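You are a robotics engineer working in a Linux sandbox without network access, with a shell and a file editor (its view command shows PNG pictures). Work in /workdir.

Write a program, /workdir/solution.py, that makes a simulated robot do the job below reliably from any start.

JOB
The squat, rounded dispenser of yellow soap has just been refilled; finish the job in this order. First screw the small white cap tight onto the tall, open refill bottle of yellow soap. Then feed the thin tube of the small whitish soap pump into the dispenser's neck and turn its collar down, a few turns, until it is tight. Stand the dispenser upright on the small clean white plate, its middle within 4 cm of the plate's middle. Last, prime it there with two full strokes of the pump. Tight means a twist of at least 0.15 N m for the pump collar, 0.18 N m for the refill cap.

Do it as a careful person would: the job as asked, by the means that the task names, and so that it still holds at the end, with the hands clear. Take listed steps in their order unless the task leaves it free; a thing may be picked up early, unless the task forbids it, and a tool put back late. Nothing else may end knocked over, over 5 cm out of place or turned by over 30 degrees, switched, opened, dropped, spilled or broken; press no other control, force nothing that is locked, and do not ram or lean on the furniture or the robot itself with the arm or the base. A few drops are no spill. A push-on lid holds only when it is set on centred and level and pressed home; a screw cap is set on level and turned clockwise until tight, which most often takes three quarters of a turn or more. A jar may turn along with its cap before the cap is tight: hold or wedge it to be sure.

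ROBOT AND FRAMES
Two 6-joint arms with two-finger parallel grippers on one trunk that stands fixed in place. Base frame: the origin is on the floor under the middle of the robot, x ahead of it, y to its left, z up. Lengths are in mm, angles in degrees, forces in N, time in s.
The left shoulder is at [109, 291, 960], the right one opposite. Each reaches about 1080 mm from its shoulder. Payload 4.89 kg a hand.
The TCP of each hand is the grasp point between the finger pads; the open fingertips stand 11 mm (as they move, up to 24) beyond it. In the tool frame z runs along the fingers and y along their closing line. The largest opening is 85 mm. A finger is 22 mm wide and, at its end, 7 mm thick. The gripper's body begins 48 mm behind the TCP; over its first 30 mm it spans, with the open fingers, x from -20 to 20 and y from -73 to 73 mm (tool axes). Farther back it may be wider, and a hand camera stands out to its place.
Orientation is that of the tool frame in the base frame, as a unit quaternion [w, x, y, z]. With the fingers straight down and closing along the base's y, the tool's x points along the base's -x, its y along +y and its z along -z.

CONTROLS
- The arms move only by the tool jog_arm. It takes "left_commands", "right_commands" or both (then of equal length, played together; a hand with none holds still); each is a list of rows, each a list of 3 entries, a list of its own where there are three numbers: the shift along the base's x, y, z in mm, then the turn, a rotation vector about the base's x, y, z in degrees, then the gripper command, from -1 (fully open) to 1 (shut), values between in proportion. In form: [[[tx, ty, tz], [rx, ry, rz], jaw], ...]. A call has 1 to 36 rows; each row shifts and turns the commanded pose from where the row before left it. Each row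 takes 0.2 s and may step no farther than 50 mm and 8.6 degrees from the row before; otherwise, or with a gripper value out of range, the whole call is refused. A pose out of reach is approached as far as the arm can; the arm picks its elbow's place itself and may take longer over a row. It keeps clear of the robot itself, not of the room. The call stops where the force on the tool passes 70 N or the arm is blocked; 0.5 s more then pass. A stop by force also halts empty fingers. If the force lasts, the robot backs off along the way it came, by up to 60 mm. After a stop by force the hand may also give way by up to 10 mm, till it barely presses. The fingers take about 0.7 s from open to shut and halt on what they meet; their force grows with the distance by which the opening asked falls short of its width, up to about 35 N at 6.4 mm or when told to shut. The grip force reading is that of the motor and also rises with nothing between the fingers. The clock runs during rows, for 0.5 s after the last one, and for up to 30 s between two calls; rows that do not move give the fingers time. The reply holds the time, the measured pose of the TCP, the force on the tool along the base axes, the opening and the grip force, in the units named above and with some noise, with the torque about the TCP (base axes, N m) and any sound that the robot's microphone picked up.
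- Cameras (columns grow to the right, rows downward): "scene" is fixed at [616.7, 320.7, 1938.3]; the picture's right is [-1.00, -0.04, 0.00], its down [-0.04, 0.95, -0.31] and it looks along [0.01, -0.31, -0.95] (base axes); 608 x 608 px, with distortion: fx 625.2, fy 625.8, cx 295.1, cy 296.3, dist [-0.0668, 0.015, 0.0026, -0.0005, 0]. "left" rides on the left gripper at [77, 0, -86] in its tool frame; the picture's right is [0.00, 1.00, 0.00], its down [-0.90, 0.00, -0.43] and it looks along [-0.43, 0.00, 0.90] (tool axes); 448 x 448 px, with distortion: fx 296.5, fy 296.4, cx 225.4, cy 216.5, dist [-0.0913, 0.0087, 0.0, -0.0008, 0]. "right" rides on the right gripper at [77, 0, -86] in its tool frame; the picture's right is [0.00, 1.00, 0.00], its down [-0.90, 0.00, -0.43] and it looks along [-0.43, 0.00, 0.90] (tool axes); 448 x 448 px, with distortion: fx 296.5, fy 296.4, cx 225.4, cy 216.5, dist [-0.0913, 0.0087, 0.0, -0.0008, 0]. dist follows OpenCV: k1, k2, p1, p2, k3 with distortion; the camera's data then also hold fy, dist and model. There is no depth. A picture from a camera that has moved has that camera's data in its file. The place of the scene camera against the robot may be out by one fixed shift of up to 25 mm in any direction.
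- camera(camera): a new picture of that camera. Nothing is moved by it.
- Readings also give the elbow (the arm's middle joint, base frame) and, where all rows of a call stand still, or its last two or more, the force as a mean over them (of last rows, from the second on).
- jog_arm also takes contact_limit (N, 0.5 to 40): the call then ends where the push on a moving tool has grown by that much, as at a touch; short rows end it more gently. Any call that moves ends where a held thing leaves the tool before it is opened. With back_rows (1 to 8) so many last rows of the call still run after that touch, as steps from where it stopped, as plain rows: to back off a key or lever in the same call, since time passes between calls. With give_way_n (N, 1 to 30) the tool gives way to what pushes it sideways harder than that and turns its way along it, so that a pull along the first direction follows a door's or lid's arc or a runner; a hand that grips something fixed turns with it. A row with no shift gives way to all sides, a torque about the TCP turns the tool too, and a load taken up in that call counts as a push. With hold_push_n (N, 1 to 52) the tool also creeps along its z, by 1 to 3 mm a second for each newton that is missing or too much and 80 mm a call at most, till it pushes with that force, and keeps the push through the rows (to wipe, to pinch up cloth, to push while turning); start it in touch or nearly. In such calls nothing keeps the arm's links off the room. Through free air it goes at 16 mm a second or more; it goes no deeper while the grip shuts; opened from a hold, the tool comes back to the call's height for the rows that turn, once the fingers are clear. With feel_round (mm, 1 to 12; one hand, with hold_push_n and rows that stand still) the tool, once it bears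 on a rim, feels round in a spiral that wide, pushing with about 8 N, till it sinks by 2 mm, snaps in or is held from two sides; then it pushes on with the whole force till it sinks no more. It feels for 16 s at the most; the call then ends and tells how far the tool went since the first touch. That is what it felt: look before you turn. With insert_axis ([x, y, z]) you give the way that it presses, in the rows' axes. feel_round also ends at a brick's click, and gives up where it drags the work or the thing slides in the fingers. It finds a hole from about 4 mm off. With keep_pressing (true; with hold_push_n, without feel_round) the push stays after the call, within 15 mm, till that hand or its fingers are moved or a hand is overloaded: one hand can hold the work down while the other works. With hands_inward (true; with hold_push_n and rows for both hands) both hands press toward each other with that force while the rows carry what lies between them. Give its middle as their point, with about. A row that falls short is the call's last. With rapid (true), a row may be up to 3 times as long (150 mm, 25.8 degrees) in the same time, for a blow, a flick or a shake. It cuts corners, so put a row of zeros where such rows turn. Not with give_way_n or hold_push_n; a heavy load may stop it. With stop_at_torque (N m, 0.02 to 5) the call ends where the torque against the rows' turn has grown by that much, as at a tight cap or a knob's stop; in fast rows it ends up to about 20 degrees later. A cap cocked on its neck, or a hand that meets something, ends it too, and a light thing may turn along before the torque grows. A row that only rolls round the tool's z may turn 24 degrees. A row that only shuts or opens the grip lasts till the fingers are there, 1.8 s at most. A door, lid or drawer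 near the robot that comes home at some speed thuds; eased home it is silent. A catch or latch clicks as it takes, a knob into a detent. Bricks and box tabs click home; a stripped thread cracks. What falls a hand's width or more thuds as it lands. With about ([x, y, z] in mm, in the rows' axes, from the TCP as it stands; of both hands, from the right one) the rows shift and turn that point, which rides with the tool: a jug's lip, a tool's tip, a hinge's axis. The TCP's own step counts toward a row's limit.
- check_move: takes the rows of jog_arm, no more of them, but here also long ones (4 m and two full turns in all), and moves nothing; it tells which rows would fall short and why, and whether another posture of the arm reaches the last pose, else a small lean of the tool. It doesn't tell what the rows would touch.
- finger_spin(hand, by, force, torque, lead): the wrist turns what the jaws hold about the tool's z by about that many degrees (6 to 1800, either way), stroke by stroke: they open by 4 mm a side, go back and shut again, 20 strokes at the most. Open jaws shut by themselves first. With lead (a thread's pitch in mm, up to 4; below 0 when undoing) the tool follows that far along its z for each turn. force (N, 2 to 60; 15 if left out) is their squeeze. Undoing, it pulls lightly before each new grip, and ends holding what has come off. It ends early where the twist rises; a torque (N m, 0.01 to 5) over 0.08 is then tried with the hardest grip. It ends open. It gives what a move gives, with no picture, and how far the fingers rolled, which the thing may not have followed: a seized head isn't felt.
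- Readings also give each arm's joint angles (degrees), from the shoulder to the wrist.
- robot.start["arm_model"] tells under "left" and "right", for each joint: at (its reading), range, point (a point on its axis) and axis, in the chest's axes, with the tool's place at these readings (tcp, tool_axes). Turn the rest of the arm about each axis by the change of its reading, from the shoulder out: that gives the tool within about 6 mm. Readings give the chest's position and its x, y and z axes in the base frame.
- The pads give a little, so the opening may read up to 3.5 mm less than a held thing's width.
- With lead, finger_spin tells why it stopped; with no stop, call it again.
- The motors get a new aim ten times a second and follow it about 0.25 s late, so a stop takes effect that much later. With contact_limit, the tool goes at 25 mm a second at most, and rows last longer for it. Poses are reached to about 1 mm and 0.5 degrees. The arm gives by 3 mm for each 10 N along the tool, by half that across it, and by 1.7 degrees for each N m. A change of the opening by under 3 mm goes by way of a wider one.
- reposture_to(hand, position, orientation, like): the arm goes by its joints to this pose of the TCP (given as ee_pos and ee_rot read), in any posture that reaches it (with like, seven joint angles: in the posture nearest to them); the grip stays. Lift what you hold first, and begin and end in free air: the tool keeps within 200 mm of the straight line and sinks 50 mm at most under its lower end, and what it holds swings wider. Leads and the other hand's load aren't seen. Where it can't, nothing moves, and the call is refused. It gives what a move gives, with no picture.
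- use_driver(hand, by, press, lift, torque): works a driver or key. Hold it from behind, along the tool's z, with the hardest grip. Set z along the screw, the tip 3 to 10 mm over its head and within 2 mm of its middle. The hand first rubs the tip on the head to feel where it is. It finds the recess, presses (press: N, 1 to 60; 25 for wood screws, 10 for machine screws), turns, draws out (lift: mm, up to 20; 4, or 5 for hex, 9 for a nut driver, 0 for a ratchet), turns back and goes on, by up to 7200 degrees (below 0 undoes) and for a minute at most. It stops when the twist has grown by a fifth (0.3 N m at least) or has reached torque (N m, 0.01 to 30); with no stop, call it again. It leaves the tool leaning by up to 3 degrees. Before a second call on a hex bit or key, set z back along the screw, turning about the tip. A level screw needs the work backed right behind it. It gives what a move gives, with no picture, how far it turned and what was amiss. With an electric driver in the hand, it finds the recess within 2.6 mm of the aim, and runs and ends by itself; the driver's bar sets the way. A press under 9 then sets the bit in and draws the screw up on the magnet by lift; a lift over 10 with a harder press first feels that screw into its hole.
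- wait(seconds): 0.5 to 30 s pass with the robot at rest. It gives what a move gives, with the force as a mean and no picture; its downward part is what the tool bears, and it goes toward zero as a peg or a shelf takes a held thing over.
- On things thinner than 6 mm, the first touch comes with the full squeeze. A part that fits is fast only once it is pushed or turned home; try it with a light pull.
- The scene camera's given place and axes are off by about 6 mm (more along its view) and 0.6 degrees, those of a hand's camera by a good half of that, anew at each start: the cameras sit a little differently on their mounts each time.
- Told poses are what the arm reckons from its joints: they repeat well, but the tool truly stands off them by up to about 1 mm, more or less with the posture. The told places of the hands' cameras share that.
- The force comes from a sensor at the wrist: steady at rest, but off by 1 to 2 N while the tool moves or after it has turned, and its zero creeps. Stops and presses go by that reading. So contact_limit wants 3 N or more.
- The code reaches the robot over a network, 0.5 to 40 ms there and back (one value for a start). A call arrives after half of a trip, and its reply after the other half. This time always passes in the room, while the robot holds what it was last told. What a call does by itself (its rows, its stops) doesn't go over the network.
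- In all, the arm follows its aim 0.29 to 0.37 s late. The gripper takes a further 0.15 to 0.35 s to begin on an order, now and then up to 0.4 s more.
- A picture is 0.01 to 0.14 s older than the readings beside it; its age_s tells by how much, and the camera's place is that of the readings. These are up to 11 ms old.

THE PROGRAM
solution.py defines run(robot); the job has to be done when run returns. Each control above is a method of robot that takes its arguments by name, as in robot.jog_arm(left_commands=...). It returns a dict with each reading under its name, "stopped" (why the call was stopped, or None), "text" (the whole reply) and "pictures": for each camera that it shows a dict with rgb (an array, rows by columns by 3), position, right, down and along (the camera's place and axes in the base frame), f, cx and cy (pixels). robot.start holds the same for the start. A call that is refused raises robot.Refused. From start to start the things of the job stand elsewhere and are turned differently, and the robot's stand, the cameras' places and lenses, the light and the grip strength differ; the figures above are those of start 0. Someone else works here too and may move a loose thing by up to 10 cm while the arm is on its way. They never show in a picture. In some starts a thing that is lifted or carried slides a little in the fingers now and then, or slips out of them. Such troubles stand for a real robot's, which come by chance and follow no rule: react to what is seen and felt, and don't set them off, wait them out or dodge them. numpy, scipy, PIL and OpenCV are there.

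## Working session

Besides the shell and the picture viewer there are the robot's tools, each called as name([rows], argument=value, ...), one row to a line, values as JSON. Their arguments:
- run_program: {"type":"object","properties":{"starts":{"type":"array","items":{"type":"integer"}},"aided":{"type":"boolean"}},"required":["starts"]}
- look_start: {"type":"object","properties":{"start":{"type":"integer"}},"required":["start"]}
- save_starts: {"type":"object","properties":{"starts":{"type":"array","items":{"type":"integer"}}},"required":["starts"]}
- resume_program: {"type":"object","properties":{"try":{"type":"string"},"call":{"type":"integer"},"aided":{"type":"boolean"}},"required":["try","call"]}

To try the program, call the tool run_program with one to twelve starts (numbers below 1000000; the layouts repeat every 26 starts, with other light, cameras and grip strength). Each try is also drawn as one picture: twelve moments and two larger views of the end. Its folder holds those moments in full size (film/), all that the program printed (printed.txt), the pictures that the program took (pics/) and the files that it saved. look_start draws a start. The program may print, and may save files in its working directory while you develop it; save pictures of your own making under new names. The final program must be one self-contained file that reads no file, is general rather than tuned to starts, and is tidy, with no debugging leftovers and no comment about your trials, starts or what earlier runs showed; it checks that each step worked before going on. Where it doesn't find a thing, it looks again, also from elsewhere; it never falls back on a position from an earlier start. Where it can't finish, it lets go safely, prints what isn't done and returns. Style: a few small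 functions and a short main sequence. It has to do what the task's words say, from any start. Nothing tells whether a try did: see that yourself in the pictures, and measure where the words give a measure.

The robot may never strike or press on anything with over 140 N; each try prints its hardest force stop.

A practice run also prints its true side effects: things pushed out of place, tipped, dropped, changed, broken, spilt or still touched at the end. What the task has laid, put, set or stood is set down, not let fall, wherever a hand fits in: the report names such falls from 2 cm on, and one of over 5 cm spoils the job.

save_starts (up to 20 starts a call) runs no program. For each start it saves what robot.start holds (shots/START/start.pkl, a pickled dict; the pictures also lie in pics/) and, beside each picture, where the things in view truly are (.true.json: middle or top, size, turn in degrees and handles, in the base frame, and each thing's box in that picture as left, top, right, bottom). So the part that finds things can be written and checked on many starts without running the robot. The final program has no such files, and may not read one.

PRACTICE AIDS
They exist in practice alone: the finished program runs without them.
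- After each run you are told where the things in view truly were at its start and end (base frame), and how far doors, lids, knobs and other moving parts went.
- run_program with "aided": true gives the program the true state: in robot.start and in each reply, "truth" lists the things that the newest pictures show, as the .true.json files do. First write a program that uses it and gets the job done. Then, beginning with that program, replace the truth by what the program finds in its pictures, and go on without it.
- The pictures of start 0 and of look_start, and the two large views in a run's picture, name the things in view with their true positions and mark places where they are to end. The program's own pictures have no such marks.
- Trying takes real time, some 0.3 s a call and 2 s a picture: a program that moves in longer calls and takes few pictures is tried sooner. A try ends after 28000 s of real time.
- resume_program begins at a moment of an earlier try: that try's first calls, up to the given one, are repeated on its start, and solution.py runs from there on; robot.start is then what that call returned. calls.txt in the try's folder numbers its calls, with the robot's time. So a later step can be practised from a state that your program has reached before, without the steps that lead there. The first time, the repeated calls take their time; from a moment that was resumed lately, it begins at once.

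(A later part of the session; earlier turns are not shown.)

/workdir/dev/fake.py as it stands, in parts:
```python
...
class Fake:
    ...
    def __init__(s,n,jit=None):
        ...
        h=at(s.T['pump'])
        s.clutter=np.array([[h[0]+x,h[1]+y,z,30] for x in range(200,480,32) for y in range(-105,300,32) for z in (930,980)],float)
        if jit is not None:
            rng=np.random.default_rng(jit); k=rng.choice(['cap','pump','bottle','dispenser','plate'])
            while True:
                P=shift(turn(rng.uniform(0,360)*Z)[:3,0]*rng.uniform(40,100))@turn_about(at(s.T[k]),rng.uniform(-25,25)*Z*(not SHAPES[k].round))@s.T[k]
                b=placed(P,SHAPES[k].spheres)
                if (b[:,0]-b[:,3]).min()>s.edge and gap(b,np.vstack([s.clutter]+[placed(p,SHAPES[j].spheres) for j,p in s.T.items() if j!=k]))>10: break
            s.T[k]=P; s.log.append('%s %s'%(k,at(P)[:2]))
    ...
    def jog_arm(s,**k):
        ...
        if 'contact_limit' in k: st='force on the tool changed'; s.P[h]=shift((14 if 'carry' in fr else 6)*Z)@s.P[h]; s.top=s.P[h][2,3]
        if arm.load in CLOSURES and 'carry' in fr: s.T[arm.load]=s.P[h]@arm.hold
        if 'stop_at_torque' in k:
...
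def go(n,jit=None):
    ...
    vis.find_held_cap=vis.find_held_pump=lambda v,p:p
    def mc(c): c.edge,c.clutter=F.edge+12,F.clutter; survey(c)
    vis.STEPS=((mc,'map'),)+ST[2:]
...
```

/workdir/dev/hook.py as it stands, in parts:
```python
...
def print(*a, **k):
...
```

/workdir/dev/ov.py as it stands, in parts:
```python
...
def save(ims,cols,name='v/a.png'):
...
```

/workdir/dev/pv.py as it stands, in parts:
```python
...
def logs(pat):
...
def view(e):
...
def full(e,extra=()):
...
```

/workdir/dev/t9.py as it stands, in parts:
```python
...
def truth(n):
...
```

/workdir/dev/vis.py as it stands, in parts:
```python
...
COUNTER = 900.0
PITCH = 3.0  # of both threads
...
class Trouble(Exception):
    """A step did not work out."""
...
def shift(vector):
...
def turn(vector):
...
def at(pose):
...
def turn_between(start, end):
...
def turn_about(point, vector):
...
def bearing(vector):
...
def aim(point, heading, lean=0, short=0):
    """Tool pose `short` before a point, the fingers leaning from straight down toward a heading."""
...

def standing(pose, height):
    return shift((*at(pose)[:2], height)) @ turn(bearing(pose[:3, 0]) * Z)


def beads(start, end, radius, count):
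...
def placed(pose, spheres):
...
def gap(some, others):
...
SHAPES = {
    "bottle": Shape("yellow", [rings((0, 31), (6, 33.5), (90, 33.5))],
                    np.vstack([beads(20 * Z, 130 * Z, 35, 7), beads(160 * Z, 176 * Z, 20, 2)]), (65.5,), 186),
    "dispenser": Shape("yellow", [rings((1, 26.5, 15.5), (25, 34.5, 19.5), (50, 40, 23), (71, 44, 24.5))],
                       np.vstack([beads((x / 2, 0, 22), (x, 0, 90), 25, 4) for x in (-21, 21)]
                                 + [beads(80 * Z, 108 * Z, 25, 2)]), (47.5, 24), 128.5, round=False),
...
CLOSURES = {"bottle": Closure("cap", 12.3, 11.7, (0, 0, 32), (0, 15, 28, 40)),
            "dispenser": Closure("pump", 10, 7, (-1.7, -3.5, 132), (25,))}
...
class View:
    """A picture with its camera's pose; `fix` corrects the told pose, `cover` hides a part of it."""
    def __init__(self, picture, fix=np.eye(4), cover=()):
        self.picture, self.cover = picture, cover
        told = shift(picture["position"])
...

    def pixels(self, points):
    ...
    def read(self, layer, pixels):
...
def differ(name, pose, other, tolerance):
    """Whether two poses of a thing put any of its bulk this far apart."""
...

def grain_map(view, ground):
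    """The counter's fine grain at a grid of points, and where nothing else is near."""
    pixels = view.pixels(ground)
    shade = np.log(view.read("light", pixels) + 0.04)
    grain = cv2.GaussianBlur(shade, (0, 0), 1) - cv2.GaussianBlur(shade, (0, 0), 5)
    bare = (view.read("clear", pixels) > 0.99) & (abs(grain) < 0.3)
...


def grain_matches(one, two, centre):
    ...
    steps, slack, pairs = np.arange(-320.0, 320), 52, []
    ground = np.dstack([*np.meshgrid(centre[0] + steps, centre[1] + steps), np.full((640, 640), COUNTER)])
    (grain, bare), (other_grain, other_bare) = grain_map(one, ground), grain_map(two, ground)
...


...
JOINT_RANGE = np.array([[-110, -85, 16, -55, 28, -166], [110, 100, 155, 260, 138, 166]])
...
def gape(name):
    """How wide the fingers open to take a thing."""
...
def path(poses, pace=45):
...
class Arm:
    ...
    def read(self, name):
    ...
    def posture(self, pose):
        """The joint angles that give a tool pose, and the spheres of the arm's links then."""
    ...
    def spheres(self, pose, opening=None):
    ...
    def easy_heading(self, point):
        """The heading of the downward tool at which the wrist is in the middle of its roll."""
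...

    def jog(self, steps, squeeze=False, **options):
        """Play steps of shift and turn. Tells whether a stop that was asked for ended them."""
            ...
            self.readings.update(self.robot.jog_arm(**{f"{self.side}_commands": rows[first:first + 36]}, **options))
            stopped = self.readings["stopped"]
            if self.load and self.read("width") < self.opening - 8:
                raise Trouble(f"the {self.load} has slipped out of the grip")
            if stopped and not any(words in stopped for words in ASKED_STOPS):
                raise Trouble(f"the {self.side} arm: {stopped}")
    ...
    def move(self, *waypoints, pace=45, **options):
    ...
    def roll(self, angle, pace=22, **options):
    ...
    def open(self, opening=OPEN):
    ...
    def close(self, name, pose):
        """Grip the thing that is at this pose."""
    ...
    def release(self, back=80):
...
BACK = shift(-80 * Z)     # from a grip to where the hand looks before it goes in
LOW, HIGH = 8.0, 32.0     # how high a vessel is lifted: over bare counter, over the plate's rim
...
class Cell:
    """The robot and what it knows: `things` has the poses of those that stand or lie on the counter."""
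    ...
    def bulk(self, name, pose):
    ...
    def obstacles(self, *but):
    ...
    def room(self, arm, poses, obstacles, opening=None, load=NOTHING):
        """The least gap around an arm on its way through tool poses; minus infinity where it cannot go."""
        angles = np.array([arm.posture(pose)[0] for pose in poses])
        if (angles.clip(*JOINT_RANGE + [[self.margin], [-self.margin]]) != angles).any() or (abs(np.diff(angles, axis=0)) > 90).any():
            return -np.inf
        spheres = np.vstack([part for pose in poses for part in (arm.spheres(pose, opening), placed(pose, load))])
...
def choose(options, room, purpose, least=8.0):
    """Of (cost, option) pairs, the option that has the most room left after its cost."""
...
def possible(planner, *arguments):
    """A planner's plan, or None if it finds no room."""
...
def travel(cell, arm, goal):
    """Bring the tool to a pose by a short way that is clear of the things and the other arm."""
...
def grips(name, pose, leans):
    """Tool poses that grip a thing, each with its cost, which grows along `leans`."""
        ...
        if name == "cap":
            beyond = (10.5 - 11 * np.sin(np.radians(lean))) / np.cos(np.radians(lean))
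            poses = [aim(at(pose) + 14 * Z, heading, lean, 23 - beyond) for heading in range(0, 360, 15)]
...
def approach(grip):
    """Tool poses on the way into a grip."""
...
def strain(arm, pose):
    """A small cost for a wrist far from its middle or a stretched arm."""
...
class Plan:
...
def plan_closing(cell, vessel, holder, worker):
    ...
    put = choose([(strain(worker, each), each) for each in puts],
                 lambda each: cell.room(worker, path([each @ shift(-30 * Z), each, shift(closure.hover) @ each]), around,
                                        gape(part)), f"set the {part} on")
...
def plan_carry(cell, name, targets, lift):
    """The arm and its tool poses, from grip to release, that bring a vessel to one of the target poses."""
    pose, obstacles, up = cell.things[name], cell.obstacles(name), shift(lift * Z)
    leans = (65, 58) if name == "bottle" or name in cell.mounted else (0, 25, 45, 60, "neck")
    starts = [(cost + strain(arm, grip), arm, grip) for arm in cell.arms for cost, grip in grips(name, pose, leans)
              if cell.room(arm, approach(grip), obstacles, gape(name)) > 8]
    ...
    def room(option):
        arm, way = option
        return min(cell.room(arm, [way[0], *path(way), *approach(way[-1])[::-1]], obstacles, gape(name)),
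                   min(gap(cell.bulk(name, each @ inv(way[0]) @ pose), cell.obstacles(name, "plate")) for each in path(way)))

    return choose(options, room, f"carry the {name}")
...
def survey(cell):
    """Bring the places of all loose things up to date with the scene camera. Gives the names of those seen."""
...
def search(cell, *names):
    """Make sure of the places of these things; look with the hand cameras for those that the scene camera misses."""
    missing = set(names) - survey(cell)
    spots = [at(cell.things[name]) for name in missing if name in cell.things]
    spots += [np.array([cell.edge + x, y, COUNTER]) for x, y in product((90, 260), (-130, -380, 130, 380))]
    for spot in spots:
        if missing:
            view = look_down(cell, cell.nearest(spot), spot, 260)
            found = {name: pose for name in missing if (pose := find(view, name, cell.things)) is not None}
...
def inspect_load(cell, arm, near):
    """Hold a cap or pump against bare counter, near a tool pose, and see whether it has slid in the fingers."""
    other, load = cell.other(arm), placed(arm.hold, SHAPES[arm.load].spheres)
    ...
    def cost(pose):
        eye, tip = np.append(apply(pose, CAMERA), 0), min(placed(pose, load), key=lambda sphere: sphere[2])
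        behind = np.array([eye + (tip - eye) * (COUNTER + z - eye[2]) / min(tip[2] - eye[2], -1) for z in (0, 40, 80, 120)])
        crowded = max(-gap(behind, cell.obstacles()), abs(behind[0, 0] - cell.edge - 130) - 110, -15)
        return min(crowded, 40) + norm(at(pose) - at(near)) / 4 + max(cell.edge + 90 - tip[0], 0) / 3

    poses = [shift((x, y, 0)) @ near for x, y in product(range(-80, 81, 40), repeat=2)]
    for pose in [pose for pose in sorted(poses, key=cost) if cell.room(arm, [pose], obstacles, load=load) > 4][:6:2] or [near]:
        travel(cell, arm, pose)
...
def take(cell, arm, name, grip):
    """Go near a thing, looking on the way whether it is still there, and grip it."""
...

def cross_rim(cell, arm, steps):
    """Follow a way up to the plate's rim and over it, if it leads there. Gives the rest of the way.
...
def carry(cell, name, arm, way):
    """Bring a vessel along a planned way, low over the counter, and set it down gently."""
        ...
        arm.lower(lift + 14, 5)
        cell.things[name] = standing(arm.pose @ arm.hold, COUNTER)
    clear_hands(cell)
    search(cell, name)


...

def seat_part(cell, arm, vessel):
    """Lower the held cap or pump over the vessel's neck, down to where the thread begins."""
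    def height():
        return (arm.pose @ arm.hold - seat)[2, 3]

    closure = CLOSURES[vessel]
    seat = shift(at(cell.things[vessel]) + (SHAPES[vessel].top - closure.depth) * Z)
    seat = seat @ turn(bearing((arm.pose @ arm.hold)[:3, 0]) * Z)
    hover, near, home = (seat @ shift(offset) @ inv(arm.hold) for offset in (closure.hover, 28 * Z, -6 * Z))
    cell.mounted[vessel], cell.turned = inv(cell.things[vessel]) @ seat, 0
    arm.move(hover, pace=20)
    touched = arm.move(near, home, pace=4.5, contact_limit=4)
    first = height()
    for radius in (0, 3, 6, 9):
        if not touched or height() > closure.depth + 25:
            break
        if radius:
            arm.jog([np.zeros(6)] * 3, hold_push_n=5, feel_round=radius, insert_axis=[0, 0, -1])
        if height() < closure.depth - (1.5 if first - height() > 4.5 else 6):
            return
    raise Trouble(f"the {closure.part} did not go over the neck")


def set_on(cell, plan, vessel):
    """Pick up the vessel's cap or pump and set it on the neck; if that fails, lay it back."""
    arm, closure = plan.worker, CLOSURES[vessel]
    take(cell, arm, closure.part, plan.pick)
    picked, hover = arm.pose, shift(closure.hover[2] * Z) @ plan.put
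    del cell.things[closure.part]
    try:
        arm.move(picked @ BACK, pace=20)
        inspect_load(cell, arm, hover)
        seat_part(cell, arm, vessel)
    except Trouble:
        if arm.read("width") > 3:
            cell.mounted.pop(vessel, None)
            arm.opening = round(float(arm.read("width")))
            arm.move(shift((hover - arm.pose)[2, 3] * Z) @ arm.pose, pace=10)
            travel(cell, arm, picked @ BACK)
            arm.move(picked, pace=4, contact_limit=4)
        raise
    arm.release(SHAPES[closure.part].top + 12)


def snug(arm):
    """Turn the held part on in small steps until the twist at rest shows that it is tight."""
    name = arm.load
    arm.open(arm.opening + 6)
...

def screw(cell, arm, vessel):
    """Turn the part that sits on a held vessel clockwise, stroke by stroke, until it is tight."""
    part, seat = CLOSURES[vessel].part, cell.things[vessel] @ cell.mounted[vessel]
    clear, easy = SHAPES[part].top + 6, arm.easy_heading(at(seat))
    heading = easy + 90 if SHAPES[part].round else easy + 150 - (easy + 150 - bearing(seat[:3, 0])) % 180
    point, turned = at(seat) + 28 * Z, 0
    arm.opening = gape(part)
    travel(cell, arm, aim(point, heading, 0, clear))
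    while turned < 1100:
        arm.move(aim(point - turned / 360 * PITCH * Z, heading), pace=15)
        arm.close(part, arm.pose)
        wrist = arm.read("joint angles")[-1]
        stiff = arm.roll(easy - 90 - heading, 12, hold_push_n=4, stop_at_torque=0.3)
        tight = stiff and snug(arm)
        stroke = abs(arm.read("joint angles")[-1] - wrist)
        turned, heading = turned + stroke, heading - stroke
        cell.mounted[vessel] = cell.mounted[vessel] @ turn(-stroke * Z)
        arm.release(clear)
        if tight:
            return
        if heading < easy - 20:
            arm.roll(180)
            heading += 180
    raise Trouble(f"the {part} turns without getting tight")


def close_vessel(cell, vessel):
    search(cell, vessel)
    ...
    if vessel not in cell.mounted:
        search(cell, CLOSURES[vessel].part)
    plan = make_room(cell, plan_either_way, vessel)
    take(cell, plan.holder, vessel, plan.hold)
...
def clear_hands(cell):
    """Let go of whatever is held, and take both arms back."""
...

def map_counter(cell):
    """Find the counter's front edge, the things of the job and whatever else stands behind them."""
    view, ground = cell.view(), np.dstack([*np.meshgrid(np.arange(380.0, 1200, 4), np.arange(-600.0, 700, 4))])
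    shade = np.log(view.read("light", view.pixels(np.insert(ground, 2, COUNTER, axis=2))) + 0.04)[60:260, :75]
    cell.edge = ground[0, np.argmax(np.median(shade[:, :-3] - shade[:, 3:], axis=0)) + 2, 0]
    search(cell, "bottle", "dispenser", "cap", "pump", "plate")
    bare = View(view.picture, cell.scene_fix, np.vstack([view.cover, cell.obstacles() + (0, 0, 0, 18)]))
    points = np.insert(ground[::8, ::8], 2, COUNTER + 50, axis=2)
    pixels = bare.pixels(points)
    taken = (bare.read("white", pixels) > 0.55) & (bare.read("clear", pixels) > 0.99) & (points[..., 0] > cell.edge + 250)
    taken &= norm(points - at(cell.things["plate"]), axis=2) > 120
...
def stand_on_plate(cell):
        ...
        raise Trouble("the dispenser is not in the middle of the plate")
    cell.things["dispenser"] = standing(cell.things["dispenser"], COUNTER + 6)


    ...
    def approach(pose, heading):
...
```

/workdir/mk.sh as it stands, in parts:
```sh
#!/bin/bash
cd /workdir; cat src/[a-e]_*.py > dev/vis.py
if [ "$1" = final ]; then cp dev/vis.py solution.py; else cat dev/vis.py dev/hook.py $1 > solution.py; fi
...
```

View /workdir/v/a.png

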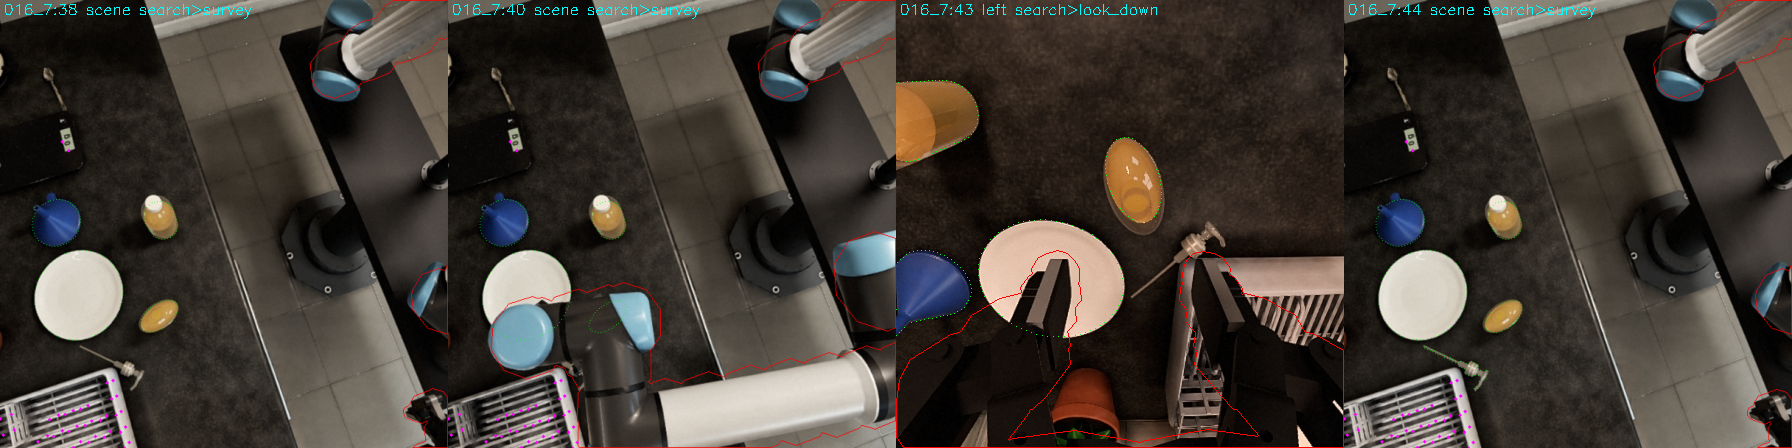

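```bash
cd /workdir && python3 - <<'EOF'
import sys; sys.path.insert(0,'dev'); from ed import *
sub(C,'''            stopped = self.readings["stopped"]
            if self.load and self.read("width") < self.opening - 8:
                raise Trouble(f"the {self.load} has slipped out of the grip")
''','''            self.check_grip()
            stopped = self.readings["stopped"]
''')
sub(C,'''    def jog(self, steps''','''    def check_grip(self):
        name, width = self.load, round(float(self.read("width")))
        if name and width < self.opening - 8:
            self.opening, self.load = max(width, 0), name if width > 0 else None
            raise Trouble(f"the {name} has slipped")

    def jog(self, steps''')
sub(E,'''    missing = set(names) - survey(cell)
''','''    clear_hands(cell)
    missing = set(names) - survey(cell)
''')
sub(E,'''    if missing:
        raise Trouble(f"cannot''','''    clear_hands(cell)
    if missing:
        raise Trouble(f"cannot''')
sub(E,'''        cell.things[name] = standing(arm.pose @ arm.hold, COUNTER)
    clear_hands(cell)
''','''        cell.things[name] = set_down(arm.pose @ arm.hold, cell.things[name])
''')
fun(A,'standing','''
def set_down(pose, before):
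    """A pose made to rest on the counter in the way that the thing rested before."""
    return shift(at(pose - before) * (1, 1, 0)) @ turn_about(at(before), turn_between(before, pose) * Z) @ before
''')
sub(E,'''    cell.things["dispenser"] = standing(cell.things["dispenser"], COUNTER + 6)
''','''    cell.things["dispenser"][2, 3] = COUNTER + 6
''')
sub(E,'''        behind = np.array([eye + (tip - eye) * (COUNTER + z - eye[2]) / min(tip[2] - eye[2], -1) for z in (0, 40, 80, 120)])
        crowded = max(-gap(behind, cell.obstacles()), abs(behind[0, 0] - cell.edge - 130) - 110, -15)
        return min(crowded, 40) + norm(at(pose) - at(near)) / 4 + max(cell.edge + 90 - tip[0], 0) / 3
''','''        behind = np.array([eye + (tip - eye) * (COUNTER + z - eye[2]) / min(tip[2] - eye[2], -1) for z in (0, 40, 80, 120)])
        below = beads((*tip[:2], COUNTER), tip[:3], tip[3], 6)
        backdrop = max(-gap(behind, cell.obstacles()), abs(behind[0, 0] - cell.edge - 130) - 110)
        ground = max(-gap(below, obstacles), cell.edge + 70 - tip[0])
        return np.clip([backdrop, ground], -15, 40).sum() + norm(at(pose) - at(near)) / 4
''')
sub(E,'''"""Hold a cap or pump against bare counter, near''','''"""Hold a cap or pump over bare counter, near''')
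fun(E,'seat_part','''
def seat_part(cell, arm, vessel):
    """Lower the held cap or pump over the vessel's neck. Tells whether it went down to where the thread begins."""
    def height():
        return (arm.pose @ arm.hold - seat)[2, 3]

    closure = CLOSURES[vessel]
    seat = shift(at(cell.things[vessel]) + (SHAPES[vessel].top - closure.depth) * Z)
    seat = seat @ turn(bearing((arm.pose @ arm.hold)[:3, 0]) * Z)
    hover, near, home = (seat @ shift(offset) @ inv(arm.hold) for offset in (closure.hover, 28 * Z, -6 * Z))
    cell.mounted[vessel], cell.turned = inv(cell.things[vessel]) @ seat, 0
    arm.move(hover, pace=20)
    touched = arm.move(near, home, pace=4.5, contact_limit=4)
    first = height()
    for radius in (0, 3, 6, 9) if touched and first < closure.depth + 25 else ():
        if radius:
            arm.jog([np.zeros(6)] * 3, hold_push_n=5, feel_round=radius, insert_axis=[0, 0, -1])
        if height() < closure.depth - (1.5 if first - height() > 4.5 else 6):
            return True
    arm.move(shift((hover - arm.pose)[2, 3] * Z) @ arm.pose, pace=10)
    del cell.mounted[vessel]
    return False
''')
fun(E,'set_on','''
def set_on(cell, plan, vessel):
    """Pick up the vessel's cap or pump and set it on the neck; if that fails, lay it back."""
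    arm, closure = plan.worker, CLOSURES[vessel]
    take(cell, arm, closure.part, plan.pick)
    picked, hover = arm.pose, shift(closure.hover[2] * Z) @ plan.put
    del cell.things[closure.part]
    try:
        arm.move(picked @ BACK, pace=20)
        for _ in range(3):
            inspect_load(cell, arm, hover)
            if seat_part(cell, arm, vessel):
                break
        else:
            raise Trouble(f"the {closure.part} does not go over the neck")
    except Trouble:
        if arm.load:
            if cell.mounted.pop(vessel, None) is not None:
                arm.move(shift(((hover - arm.pose)[2, 3] + 20) * Z) @ arm.pose, pace=10)
            travel(cell, arm, picked @ BACK)
            arm.move(picked, pace=4, contact_limit=4)
        raise
    arm.release(SHAPES[closure.part].top + 12)
''')
fun(E,'screw','''
def screw(cell, arm, vessel):
    """Turn the part that sits on a held vessel clockwise, stroke by stroke, until it is tight."""
    part, seat = CLOSURES[vessel].part, cell.things[vessel] @ cell.mounted[vessel]
    clear, easy = SHAPES[part].top + 6, arm.easy_heading(at(seat))
    heading = easy + 90 if SHAPES[part].round else easy + 150 - (easy + 150 - bearing(seat[:3, 0])) % 180
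    arm.opening = gape(part)
    travel(cell, arm, aim(at(seat), heading, 0, 28 + clear))
    for _ in range(7):
        arm.move(aim(at(seat), heading, 0, 28 - min(cell.turned / 360, 2) * PITCH), pace=15)
        arm.close(part, arm.pose)
        wrist = arm.read("joint angles")[-1]
        tight = arm.roll(easy - 90 - heading, 12, hold_push_n=4, stop_at_torque=0.3) and snug(arm)
        stroke = abs(arm.read("joint angles")[-1] - wrist)
        if tight and cell.turned + stroke < 250:
            arm.roll(stroke + 10, 12)
            raise Trouble(f"the {part} binds before it has gone down its thread")
        cell.turned, heading = cell.turned + stroke, heading - stroke
        cell.mounted[vessel] = cell.mounted[vessel] @ turn(-stroke * Z)
        arm.release(clear)
        if tight:
            return
        if heading < easy - 20:
            arm.roll(180)
            heading += 180
    raise Trouble(f"the {part} turns without getting tight")
''')
sub(E,'''def close_vessel(cell, vessel):''','''def retrieve(cell, name):
    """Bring a cap or pump that has ended up in a cramped spot back to where it first lay."""
    pose, home, bold = cell.things[name], cell.homes[name], copy(cell)
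    yaw = 0 if SHAPES[name].round else bearing(home[:3, 2]) - bearing(pose[:3, 2])
    bold.margin = -10
    carry(cell, name, *plan_carry(bold, name, [shift(at(home - pose)) @ turn_about(at(pose), yaw * Z) @ pose], 130))


def close_vessel(cell, vessel):
    part = CLOSURES[vessel].part''')
sub(E,'''        search(cell, CLOSURES[vessel].part)
''','''        search(cell, part)
        if differ(part, cell.things[part], cell.homes[part], 20) and not possible(plan_either_way, cell, vessel):
            possible(retrieve, cell, part)
''')
sub(E,'''    search(cell, "bottle", "dispenser", "cap", "pump", "plate")
''','''    search(cell, "bottle", "dispenser", "cap", "pump", "plate")
    cell.homes = {name: cell.things[name] for name in ("cap", "pump")}
''')
sub(D,'''    leans = (65, 58) if name == "bottle" or name in cell.mounted else (0, 25, 45, 60, "neck")
''','''    leans = (65, 58) if name == "bottle" or name in cell.mounted else (0, 25, 45, 60, "neck") if name in CLOSURES else (0, 20, -20)
''')
sub(D,'''        return min(cell.room(arm, [way[0], *path(way), *approach(way[-1])[::-1]], obstacles, gape(name)),
                   min(gap(cell.bulk(name, each @ inv(way[0]) @ pose), cell.obstacles(name, "plate")) for each in path(way)))
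''','''        swept = np.vstack([cell.bulk(name, each @ inv(way[0]) @ pose) for each in path(way[1:])])
        return min(cell.room(arm, [way[0], *path(way), *approach(way[-1])[::-1]], obstacles, gape(name)),
                   gap(swept, cell.obstacles(name, "plate") if lift == HIGH else obstacles))
''')
sub(D,"beyond = (10.5 - 11 * np.sin(np.radians(lean)))","beyond = (10.5 - 11 * np.sin(np.radians(abs(lean))))")
sub(D,'''        if (angles.clip(*JOINT_RANGE + [[self.margin], [-self.margin]]) != angles).any() or (abs(np.diff(angles, axis=0)) > 90).any():
''','''        spare = np.minimum(angles - JOINT_RANGE[0], JOINT_RANGE[1] - angles).min()
        if spare < max(self.margin, 0) or (abs(np.diff(angles, axis=0)) > 90).any():
''')
EOF
cat > dev/t26.py <<'EOF'
import sys; sys.path.insert(0,'dev')
from pv import *
ims=[]
for e in logs(sys.argv[1]):
    if e['cam']=='scene' and len(e['things'])==6 and e['id'].split(':')[0] not in [i[0] for i in ims]:
        v=view(e); edge=e['edge']
        ob=np.vstack([placed(p,SHAPES[n].spheres) for n,p in e['things'].items()])
        ground=np.dstack([*np.meshgrid(np.arange(380.0, 1200, 4), np.arange(-600.0, 700, 4))])
        shade = v.read("shade", v.pixels(np.insert(ground, 2, COUNTER, axis=2)))
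        bare = View(v.picture, e['scene_fix'], np.vstack([v.cover, ob + (0, 0, 0, 18), [*at(e['things']['plate']), 100]]))
        points = np.insert(ground, 2, COUNTER + 50, axis=2); pixels=bare.pixels(points)
        pale = (bare.read("shade", pixels) > np.median(shade[60:260, 55:85]) + 0.09) & (bare.read("clear", pixels) > 0.99)
        taken = (cv2.blur(pale * 1.0, (7, 7)) > 0.3) & (points[..., 0] > edge + 250)
        e['clutter']=np.insert(points[::6,::6][taken[::6,::6]],3,30,axis=1)
        print(e['id'],len(e['clutter']),edge,e['clutter'][e['clutter'][:,1]>150][:,:2].min(axis=0))
        ims.append((e['id'].split(':')[0],full(e)))
ov.save([i[1] for i in ims][-8:],4)
EOF
./mk.sh; python3 dev/t26.py '01[45]*'
```

```text
014_1:10 5 450.0 [908. 216.]
014_10:10 33 450.0 [740. 264.]
014_11:10 5 450.0 [860. 264.]
014_13:10 63 450.0 [812. 168.]
014_15:10 54 450.0 [860. 216.]
014_2:10 121 450.0 [788. 264.]
014_4:10 58 450.0 [716. 216.]
014_5:10 76 450.0 [764. 240.]
014_6:10 251 450.0 [860. 264.]
014_7:10 52 450.0 [860. 216.]
014_8:10 127 450.0 [740. 216.]
014_9:10 25 450.0 [884. 264.]
015_0:11 75 580.0 [908. 264.]
015_13:11 61 500.0 [812. 168.]
015_24:11 26 548.0 [860. 216.]
015_7:11 53 548.0 [860. 216.]
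```

View /workdir/v/a.png

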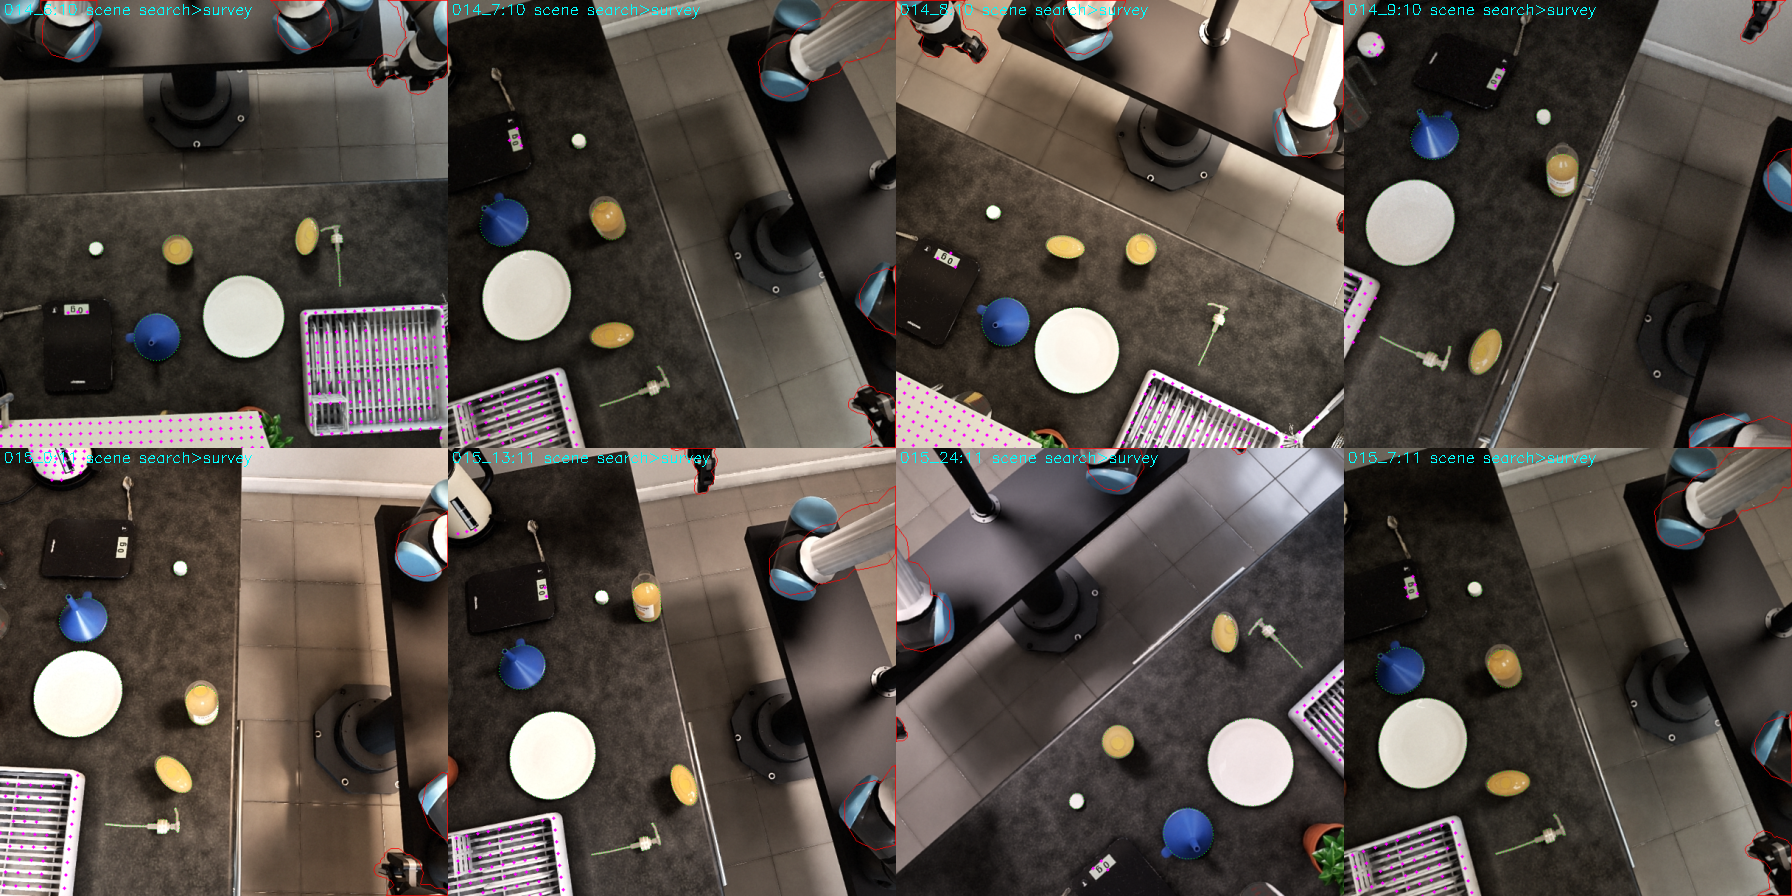

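```bash
cd /workdir && python3 - <<'EOF'
import sys; sys.path.insert(0,'dev'); from ed import *
fun(E,'map_counter','''
def map_counter(cell):
    """Find the counter's front edge, the things of the job and whatever else stands behind them."""
    view = cell.view()
    cell.edge = find_edge(view)
    search(cell, "bottle", "dispenser", "cap", "pump", "plate")
    cell.homes = {name: cell.things[name] for name in ("cap", "pump")}
    known = np.vstack([cell.obstacles() + (0, 0, 0, 18), [*at(cell.things["plate"]), 100]])
    cell.clutter = find_clutter(view, known, cell.edge)
''')
sub(B,'''def grain_map(view, ground):''','''def grid(xs, ys, height=COUNTER):
    return np.insert(np.dstack(np.meshgrid(xs, ys)).astype(float), 2, height, axis=2)


def find_edge(view):
    """The x of the dark counter's front edge."""
    xs = np.arange(380, 680, 4)
    shade = view.read("shade", view.pixels(grid(xs, np.arange(-360, 440, 4))))
    return xs[np.argmax(np.median(shade[:, :-3] - shade[:, 3:], axis=0)) + 2]


def find_clutter(view, known, edge):
    """Spheres over the back of the counter, wherever it is out of sight or shows something pale and unknown."""
    points = grid(edge + np.arange(60, 600, 4), np.arange(-600, 700, 4), COUNTER + 50)
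    pixels, depth = view.pixels(points), points[..., 0] - edge
    shade, unknown = view.read("shade", pixels), View(view.picture, view.fix, known).read("clear", pixels)
    pale = cv2.blur((shade > np.median(shade[60:260, :50]) + 0.09) * unknown, (7, 7)) > 0.3
    taken = (pale & (depth > 250)) | ((view.read("clear", pixels) < 1) & (depth > 330))
    spots = points[::7, ::7][taken[::7, ::7]]
    return np.vstack([np.insert(spots + z * Z, 3, 30, axis=1) for z in (-20, 30)])


def grain_map(view, ground):''')
sub(B,"self.picture, self.cover = picture, cover","self.picture, self.fix, self.cover = picture, fix, cover")
sub(B,'''    shade = np.log(view.read("light", pixels) + 0.04)
    grain =''','''    shade = 8 * view.read("shade", pixels)
    grain =''')
sub(B,"    ground = np.dstack([*np.meshgrid(centre[0] + steps, centre[1] + steps), np.full((640, 640), COUNTER)])","    ground = grid(centre[0] + steps, centre[1] + steps)")
F='dev/fake.py'
sub(F,"for y in range(-105,300,32) for z in (930,980)],float)","for y in [*range(-105,300,32),*range(-900,-560,32)] for z in (930,980)],float)")
sub(F,"c.edge,c.clutter=F.edge+12,F.clutter; survey(c)","c.edge,c.clutter=F.edge+12,F.clutter; survey(c); c.homes={k:truth(n)[k] for k in ('cap','pump')}")
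sub(F,"""            while True:
""","""            if jit>=1000: k='pump' if jit<2000 else 'cap'
            while True:
""")
sub(F,"""                b=placed(P""","""                if jit>=1000: P=shift(at(s.T['dispenser' if k=='pump' else 'bottle'])+rng.uniform(-170,170,3)*(1,1,0))@turn(rng.uniform(0,360)*Z)@SHAPES[k].rests[rng.integers(len(SHAPES[k].rests))]
                b=placed(P""")
sub(F,"if j!=k]))>10: break","if j!=k]))>(10 if jit<1000 else 0): break")
sub(F,"if arm.load in CLOSURES and 'carry' in fr","if arm.load and 'carry' in fr")
EOF
./mk.sh; python3 dev/fake.py | grep  '!!'; time python3 dev/fake.py 1000 1052 > v/f.txt; grep -c '!!' v/f.txt; grep -c 'pum\[' v/f.txt; grep '!!' v/f.txt | cut -c1-170
```

```text
13
22
13 1001 sim 89 pics 17 cpu 22.5 pump [687. 243.] !!fit_pump: there is no room to pick the pump up !!Not done: screw the pump into the dispenser; stand the dispenser on th
17 1005 sim 89 pics 17 cpu 19.3 pump [719. 262.] !!fit_pump: there is no room to pick the pump up !!Not done: screw the pump into the dispenser; stand the dispenser on th
24 1012 sim 88 pics 17 cpu 19.4 pump [731. 271.] !!fit_pump: there is no room to turn the pump !!Not done: screw the pump into the dispenser; stand the dispenser on the p
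4 1018 sim 95 pics 17 cpu 18.8 pump [725. 186.] !!fit_pump: there is no room to turn the pump !!Not done: screw the pump into the dispenser; stand the dispenser on the pl
6 1020 sim 90 pics 17 cpu 15.4 pump [818. 362.] !!fit_pump: there is no room to turn the pump !!Not done: screw the pump into the dispenser; stand the dispenser on the pl
15 1029 sim 89 pics 17 cpu 22.4 pump [785. -86.] !!fit_pump: there is no room to hold the dispenser !!Not done: screw the pump into the dispenser; stand the dispenser on 
18 1032 sim 89 pics 17 cpu 11.9 pump [ 704. -181.] !!fit_pump: there is no room to hold the dispenser !!Not done: screw the pump into the dispenser; stand the dispenser o
23 1037 sim 92 pics 17 cpu 17.4 pump [727.  61.] !!fit_pump: there is no room to pick the pump up !!Not done: screw the pump into the dispenser; stand the dispenser on th
3 1043 sim 383 pics 41 cpu 2.7 pump [610.  35.] !!fit_pump: there is no room to move the right arm !!Not done: screw the pump into the dispenser; stand the dispenser on t
5 1045 sim 92 pics 17 cpu 14.6 pump [ 786. -187.] !!fit_pump: there is no room to hold the dispenser !!Not done: screw the pump into the dispenser; stand the dispenser on
6 1046 sim 90 pics 17 cpu 15.9 pump [610. 244.] !!fit_pump: there is no room to turn the pump !!Not done: screw the pump into the dispenser; stand the dispenser on the pl
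7 1047 sim 88 pics 17 cpu 14.9 pump [675.  49.] !!fit_pump: there is no room to turn the pump !!Not done: screw the pump into the dispenser; stand the dispenser on the pl
11 1051 sim 88 pics 17 cpu 14.4 pump [730.  72.] !!fit_pump: there is no room to pick the pump up !!Not done: screw the pump into the dispenser; stand the dispenser on th
real	2m26.874s
user	4m19.516s
sys	0m0.242s
```

```bash
cd /workdir && cat > dev/t27.py <<'EOF'
import sys; sys.path.insert(0,'dev')
from fake import *
for j in map(int,sys.argv[1:]):
    F=Fake(j%26,j); c=Cell(F); c.things=dict(F.T); del c.things['cap']; c.clutter=F.clutter; c.edge=F.edge+12
    out=[]
    for lean in (0,20,-20,40,-40):
        best=max(((c.room(a,approach(g),c.obstacles('pump'),gape('pump')),i,g) for i,a in enumerate(c.arms) for _,g in grips('pump',c.things['pump'],(lean,))),key=lambda e:e[0])
        S=np.vstack([c.arms[best[1]].spheres(p,gape('pump')) for p in approach(best[2])])
        w=min([(gap(S,c.bulk(k,p)),k[:3]) for k,p in c.things.items() if k!='pump']+[(gap(S,c.clutter),'clu')])
        out.append('%.0f %s'%(best[0],w[1]))
    print(j,out)
EOF
python3 dev/t27.py 1001 1005 1012 1018 1020 1029 1032 1037 1045 1046 1047 1051; python3 dev/t13.py 3 1043
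```

```text
1001 ['57 clu', '-10 clu', '56 dis', '-inf clu', '31 dis']
1005 ['28 clu', '-inf clu', '66 clu', '-inf clu', '31 dis']
1012 ['29 dis', '-inf clu', '4 dis', '-inf clu', '-2 dis']
1018 ['-5 dis', '4 clu', '-33 dis', '-inf clu', '-35 dis']
1020 ['-17 clu', '-inf clu', '-11 clu', '-inf clu', '-3 clu']
1029 ['-44 bot', '-44 bot', '-inf bot', '-65 bot', '-inf fun']
1032 ['16 bot', '-9 bot', '38 bot', '-22 bot', '-inf bot']
1037 ['32 dis', '-inf dis', '49 dis', '-inf pla', '54 pla']
1045 ['22 clu', '-inf fun', '10 clu', '14 fun', '11 clu']
1046 ['-19 dis', '2 dis', '-31 dis', '7 dis', '-27 dis']
1047 ['38 bot', '25 dis', '6 bot', '20 dis', '-inf bot']
1051 ['-23 dis', '-35 dis', '-inf dis', '-37 dis', '-inf dis']
['attempt', 'fit_pump', 'close_vessel', 'screw', 'tr']
{'bottle': (array([ 619., -219.]), 0), 'dispenser': (array([498.,  33.]), -91), 'plate': (array([840.,  30.]), 0), 'funnel': (array([ 855., -165.]), 0)}
[ 495.  -31. 1066.] [ -5.   4. 124. 145.  26. 108.] -inf
[ 498.   33. 1100.] [ -34.   17.   77.   94.   90. -126.] 14.89009300464354
```

```bash
cd /workdir && python3 - <<'EOF'
import sys; sys.path.insert(0,'dev'); from ed import *
fun(E,'retrieve','''
def retrieve(cell, name):
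    """Bring a cap or pump that has ended up in an awkward spot back to where it first lay."""
    pose, home, obstacles = cell.things[name], cell.homes[name], cell.obstacles(name)
    yaw = 0 if SHAPES[name].round else bearing(home[:3, 2]) - bearing(pose[:3, 2])
    move = shift(at(home - pose)) @ turn_about(at(pose), yaw * Z)

    def room(option):
        return min(cell.room(option[0], approach(grip), obstacles, gape(name)) for grip in option[1:])

    options = [(cost + strain(arm, grip), (arm, grip, move @ grip))
               for arm in cell.arms for cost, grip in grips(name, pose, (0, 20, -20, 40))]
    arm, pick, put = choose(options, room, f"get at the {name}", least=-4)
    pick_up(cell, arm, name, pick)
    lay_down(cell, arm, put)
    search(cell, name)
''')
sub(E,'''def cross_rim(''','''def pick_up(cell, arm, name, grip):
    take(cell, arm, name, grip)
    del cell.things[name]
    arm.move(arm.pose @ BACK, pace=20)


def lay_down(cell, arm, grip):
    travel(cell, arm, grip @ BACK)
    arm.move(grip, pace=4, contact_limit=4)


def cross_rim(''')
sub(E,'''    take(cell, arm, closure.part, plan.pick)
    picked, hover = arm.pose, shift(closure.hover[2] * Z) @ plan.put
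    del cell.things[closure.part]
    try:
        arm.move(picked @ BACK, pace=20)
''','''    hover = shift(closure.hover[2] * Z) @ plan.put
    pick_up(cell, arm, closure.part, plan.pick)
    try:
''')
sub(E,'''            travel(cell, arm, picked @ BACK)
            arm.move(picked, pace=4, contact_limit=4)
''','''            lay_down(cell, arm, plan.pick)
''')
sub(D,''' if name in CLOSURES else (0, 20, -20)
''','\n')
sub(D,'''        spare = np.minimum(angles - JOINT_RANGE[0], JOINT_RANGE[1] - angles).min()
        if spare < max(self.margin, 0) or (abs(np.diff(angles, axis=0)) > 90).any():
''','''        spare = np.minimum(angles - JOINT_RANGE[0], JOINT_RANGE[1] - angles)
        if spare[1:].min() < min(self.margin, spare[0].min()) or (abs(np.diff(angles[1:], axis=0)) > 90).any():
''')
sub(D,"angles = np.array([arm.posture(pose)[0] for pose in poses])","angles = np.array([arm.posture(pose)[0] for pose in [arm.pose, *poses]])")
sub(D,"path([each @ shift(-30 * Z), each,","path([each @ shift(-45 * Z), each,")
sub(E,"arm.release(SHAPES[closure.part].top + 12)","arm.release(45)")
F='dev/fake.py'
sub(F,"if arm.load and 'carry' in fr: s.T[arm.load]=s.P[h]@arm.hold","if arm.load and ('carry' in fr or 'lay_down' in fr): s.T[arm.load]=set_down(s.P[h]@arm.hold,s.T[arm.load])")
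EOF
./mk.sh; python3 dev/fake.py | grep  '!!'; time python3 dev/fake.py 1000 1052 > v/f.txt; grep -c 'pum\[' v/f.txt; grep '!!' v/f.txt | cut -c1-120; python3 dev/fake.py 2000 2040 | grep '!!' | cut -c1-120; python3 dev/fake.py 100 204 | grep '!!' | cut -c1-120
```

```text
0
20 2022 sim 4 pics 11 cpu 30.8 cap [795. -18.] !!cap_bottle: there is no room to turn the cap !!Not done: screw the cap 
0 130 sim 90 pics 17 cpu 19.6 dispenser [759. 283.] !!fit_pump: there is no room to turn the pump !!Not done: screw the 
5 135 sim 88 pics 17 cpu 24.8 bottle [638. -82.] !!fit_pump: there is no room to hold the dispenser !!Not done: screw thmultiprocessing.pool.RemoteTraceback: 
"""
Traceback (most recent call last):
  File "/workdir/dev/fake.py", line 55, in go
    t=time.time(); vis.run(F); return '%s %s sim %d pics %d cpu %.1f %s'%(n,jit,F.t,F.pics,time.time()-t,' '.join(dict.fromkeys(F.log)))
                   ~~~~~~~^^^
  File "/workdir/dev/vis.py", line 1187, in run
    if not attempt(cell, step):
           ~~~~~~~^^^^^^^^^^^^
  File "/workdir/dev/vis.py", line 1177, in attempt
    step(cell)
    ~~~~^^^^^^
  File "/workdir/dev/vis.py", line 1124, in fit_pump
    close_vessel(cell, "dispenser")
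    ~~~~~~~~~~~~^^^^^^^^^^^^^^^^^^^
  File "/workdir/dev/vis.py", line 1052, in close_vessel
    plan = make_room(cell, plan_either_way, vessel)
  File "/workdir/dev/vis.py", line 936, in make_room
    and possible(planner, trial, vessel, *arguments) and (move := possible(plan_carry, cell, vessel, [target], LOW)):
        ~~~~~~~~^^^^^^^^^^^^^^^^^^^^^^^^^^^^^^^^^^^^
  File "/workdir/dev/vis.py", line 659, in possible
    return planner(*arguments)
  File "/workdir/dev/vis.py", line 746, in plan_either_way
    return possible(plan_closing, cell, vessel, far, near) or plan_closing(cell, vessel, near, far)
           ~~~~~~~~^^^^^^^^^^^^^^^^^^^^^^^^^^^^^^^^^^^^^^^
  File "/workdir/dev/vis.py", line 659, in possible
    return planner(*arguments)
  File "/workdir/dev/vis.py", line 733, in plan_closing
    pick = choose([(cost + strain(worker, grip), grip) for cost, grip in grips(part, cell.things[part], closure.leans)],
                                                                                     ~~~~~~~~~~~^^^^^^
KeyError: 'pump'
"""

The above exception was the direct cause of the following exception:

Traceback (most recent call last):
  File "/workdir/dev/fake.py", line 60, in <module>
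    for r in Pool(2).starmap(go,jobs): print(r[:300])
             ~~~~~~~~~~~~~~~^^^^^^^^^
KeyError: 'pump'

real	2m1.498s
user	3m35.837s
sys	0m0.306s
```

```bash
cd /workdir && python3 - <<'EOF'
import sys; sys.path.insert(0,'dev'); from ed import *
fun(E,'retrieve','''
def retrieve(cell, name):
    """Bring a cap or pump that has ended up in an awkward spot back to where it first lay, if there is a way."""
    if plan := possible(plan_return, cell, name):
        arm, pick, put = plan
        pick_up(cell, arm, name, pick)
        try:
            lay_down(cell, arm, put)
        except Trouble:
            lay_down(cell, arm, pick)
        search(cell, name)
''')
open(D,'a').write('''
def plan_return(cell, name):
    """The arm and its tool poses at grip and release that bring a cap or pump back to where it first lay."""
    pose, home, obstacles = cell.things[name], cell.homes[name], cell.obstacles(name)
    yaw = 0 if SHAPES[name].round else bearing(home[:3, 2]) - bearing(pose[:3, 2])
    move = shift(at(home - pose)) @ turn_about(at(pose), yaw * Z)

    def room(option):
        return min(cell.room(option[0], approach(grip), obstacles, gape(name)) for grip in option[1:])

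    return choose([(cost + strain(arm, grip) + strain(arm, move @ grip), (arm, grip, move @ grip))
                   for arm in cell.arms for cost, grip in grips(name, pose, (0, 20, -20, 40))],
                  room, f"get at the {name}", least=-4)


''')
EOF
grep -n -B4 "^def plan_return" src/d_plan.py; ./mk.sh;  time python3 dev/fake.py 1000 1052 > v/f.txt; grep '!!' v/f.txt | cut -c1-120
```

```text
179-    return choose(options, room, f"carry the {name}")
180-
181-
182-
183:def plan_return(cell, name):multiprocessing.pool.RemoteTraceback: 
"""
Traceback (most recent call last):
  File "/workdir/dev/fake.py", line 55, in go
    t=time.time(); vis.run(F); return '%s %s sim %d pics %d cpu %.1f %s'%(n,jit,F.t,F.pics,time.time()-t,' '.join(dict.fromkeys(F.log)))
                   ~~~~~~~^^^
  File "/workdir/dev/vis.py", line 1197, in run
    if not attempt(cell, step):
           ~~~~~~~^^^^^^^^^^^^
  File "/workdir/dev/vis.py", line 1187, in attempt
    step(cell)
    ~~~~^^^^^^
  File "/workdir/dev/vis.py", line 1134, in fit_pump
    close_vessel(cell, "dispenser")
    ~~~~~~~~~~~~^^^^^^^^^^^^^^^^^^^
  File "/workdir/dev/vis.py", line 1062, in close_vessel
    plan = make_room(cell, plan_either_way, vessel)
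  File "/workdir/dev/vis.py", line 951, in make_room
    and possible(planner, trial, vessel, *arguments) and (move := possible(plan_carry, cell, vessel, [target], LOW)):
        ~~~~~~~~^^^^^^^^^^^^^^^^^^^^^^^^^^^^^^^^^^^^
  File "/workdir/dev/vis.py", line 659, in possible
    return planner(*arguments)
  File "/workdir/dev/vis.py", line 746, in plan_either_way
    return possible(plan_closing, cell, vessel, far, near) or plan_closing(cell, vessel, near, far)
           ~~~~~~~~^^^^^^^^^^^^^^^^^^^^^^^^^^^^^^^^^^^^^^^
  File "/workdir/dev/vis.py", line 659, in possible
    return planner(*arguments)
  File "/workdir/dev/vis.py", line 733, in plan_closing
    pick = choose([(cost + strain(worker, grip), grip) for cost, grip in grips(part, cell.things[part], closure.leans)],
                                                                                     ~~~~~~~~~~~^^^^^^
KeyError: 'pump'
"""

The above exception was the direct cause of the following exception:

Traceback (most recent call last):
  File "/workdir/dev/fake.py", line 60, in <module>
    for r in Pool(2).starmap(go,jobs): print(r[:300])
             ~~~~~~~~~~~~~~~^^^^^^^^^
KeyError: 'pump'

real	1m44.868s
user	3m12.665s
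sys	0m0.331s
```

```bash
cd /workdir && python3 - <<'EOF'
import sys; sys.path.insert(0,'dev'); from ed import *
sub(E,"possible(retrieve, cell, part)","retrieve(cell, part)")
sub(D,"\n\n\n\ndef plan_return","\n\n\ndef plan_return")
sub(E,'''        try:
            lay_down(cell, arm, put)
        except Trouble:
            lay_down(cell, arm, pick)
''','''        lay_down(cell, arm, put)
''')
EOF
./mk.sh;  time python3 dev/fake.py 1000 1052 > v/f.txt; grep '!!' v/f.txt | cut -c1-160
```

```text
13 1001 sim 89 pics 17 cpu 17.3 pump [687. 243.] !!fit_pump: there is no room to pick the pump up !!Not done: screw the pump into the dispenser; stand the dispe
17 1005 sim 89 pics 17 cpu 16.3 pump [719. 262.] !!fit_pump: there is no room to pick the pump up !!Not done: screw the pump into the dispenser; stand the dispe
24 1012 sim 88 pics 17 cpu 15.2 pump [731. 271.] !!fit_pump: there is no room to turn the pump !!Not done: screw the pump into the dispenser; stand the dispense
6 1020 sim 90 pics 17 cpu 13.6 pump [818. 362.] !!fit_pump: there is no room to turn the pump !!Not done: screw the pump into the dispenser; stand the dispenser
15 1029 sim 89 pics 17 cpu 17.6 pump [785. -86.] !!fit_pump: there is no room to hold the dispenser !!Not done: screw the pump into the dispenser; stand the dis
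18 1032 sim 89 pics 17 cpu 12.4 pump [ 704. -181.] !!fit_pump: there is no room to hold the dispenser !!Not done: screw the pump into the dispenser; stand the d
23 1037 sim 92 pics 17 cpu 15.5 pump [727.  61.] !!fit_pump: there is no room to pick the pump up !!Not done: screw the pump into the dispenser; stand the dispe
25 1039 sim 188 pics 22 cpu 1.5 pump [634. 386.] !!fit_pump: there is no room to move the left arm !!Not done: screw the pump into the dispenser; stand the disp
11 1051 sim 88 pics 17 cpu 14.3 pump [730.  72.] !!fit_pump: there is no room to pick the pump up !!Not done: screw the pump into the dispenser; stand the dispe
real	1m35.935s
user	2m55.741s
sys	0m0.184s
```

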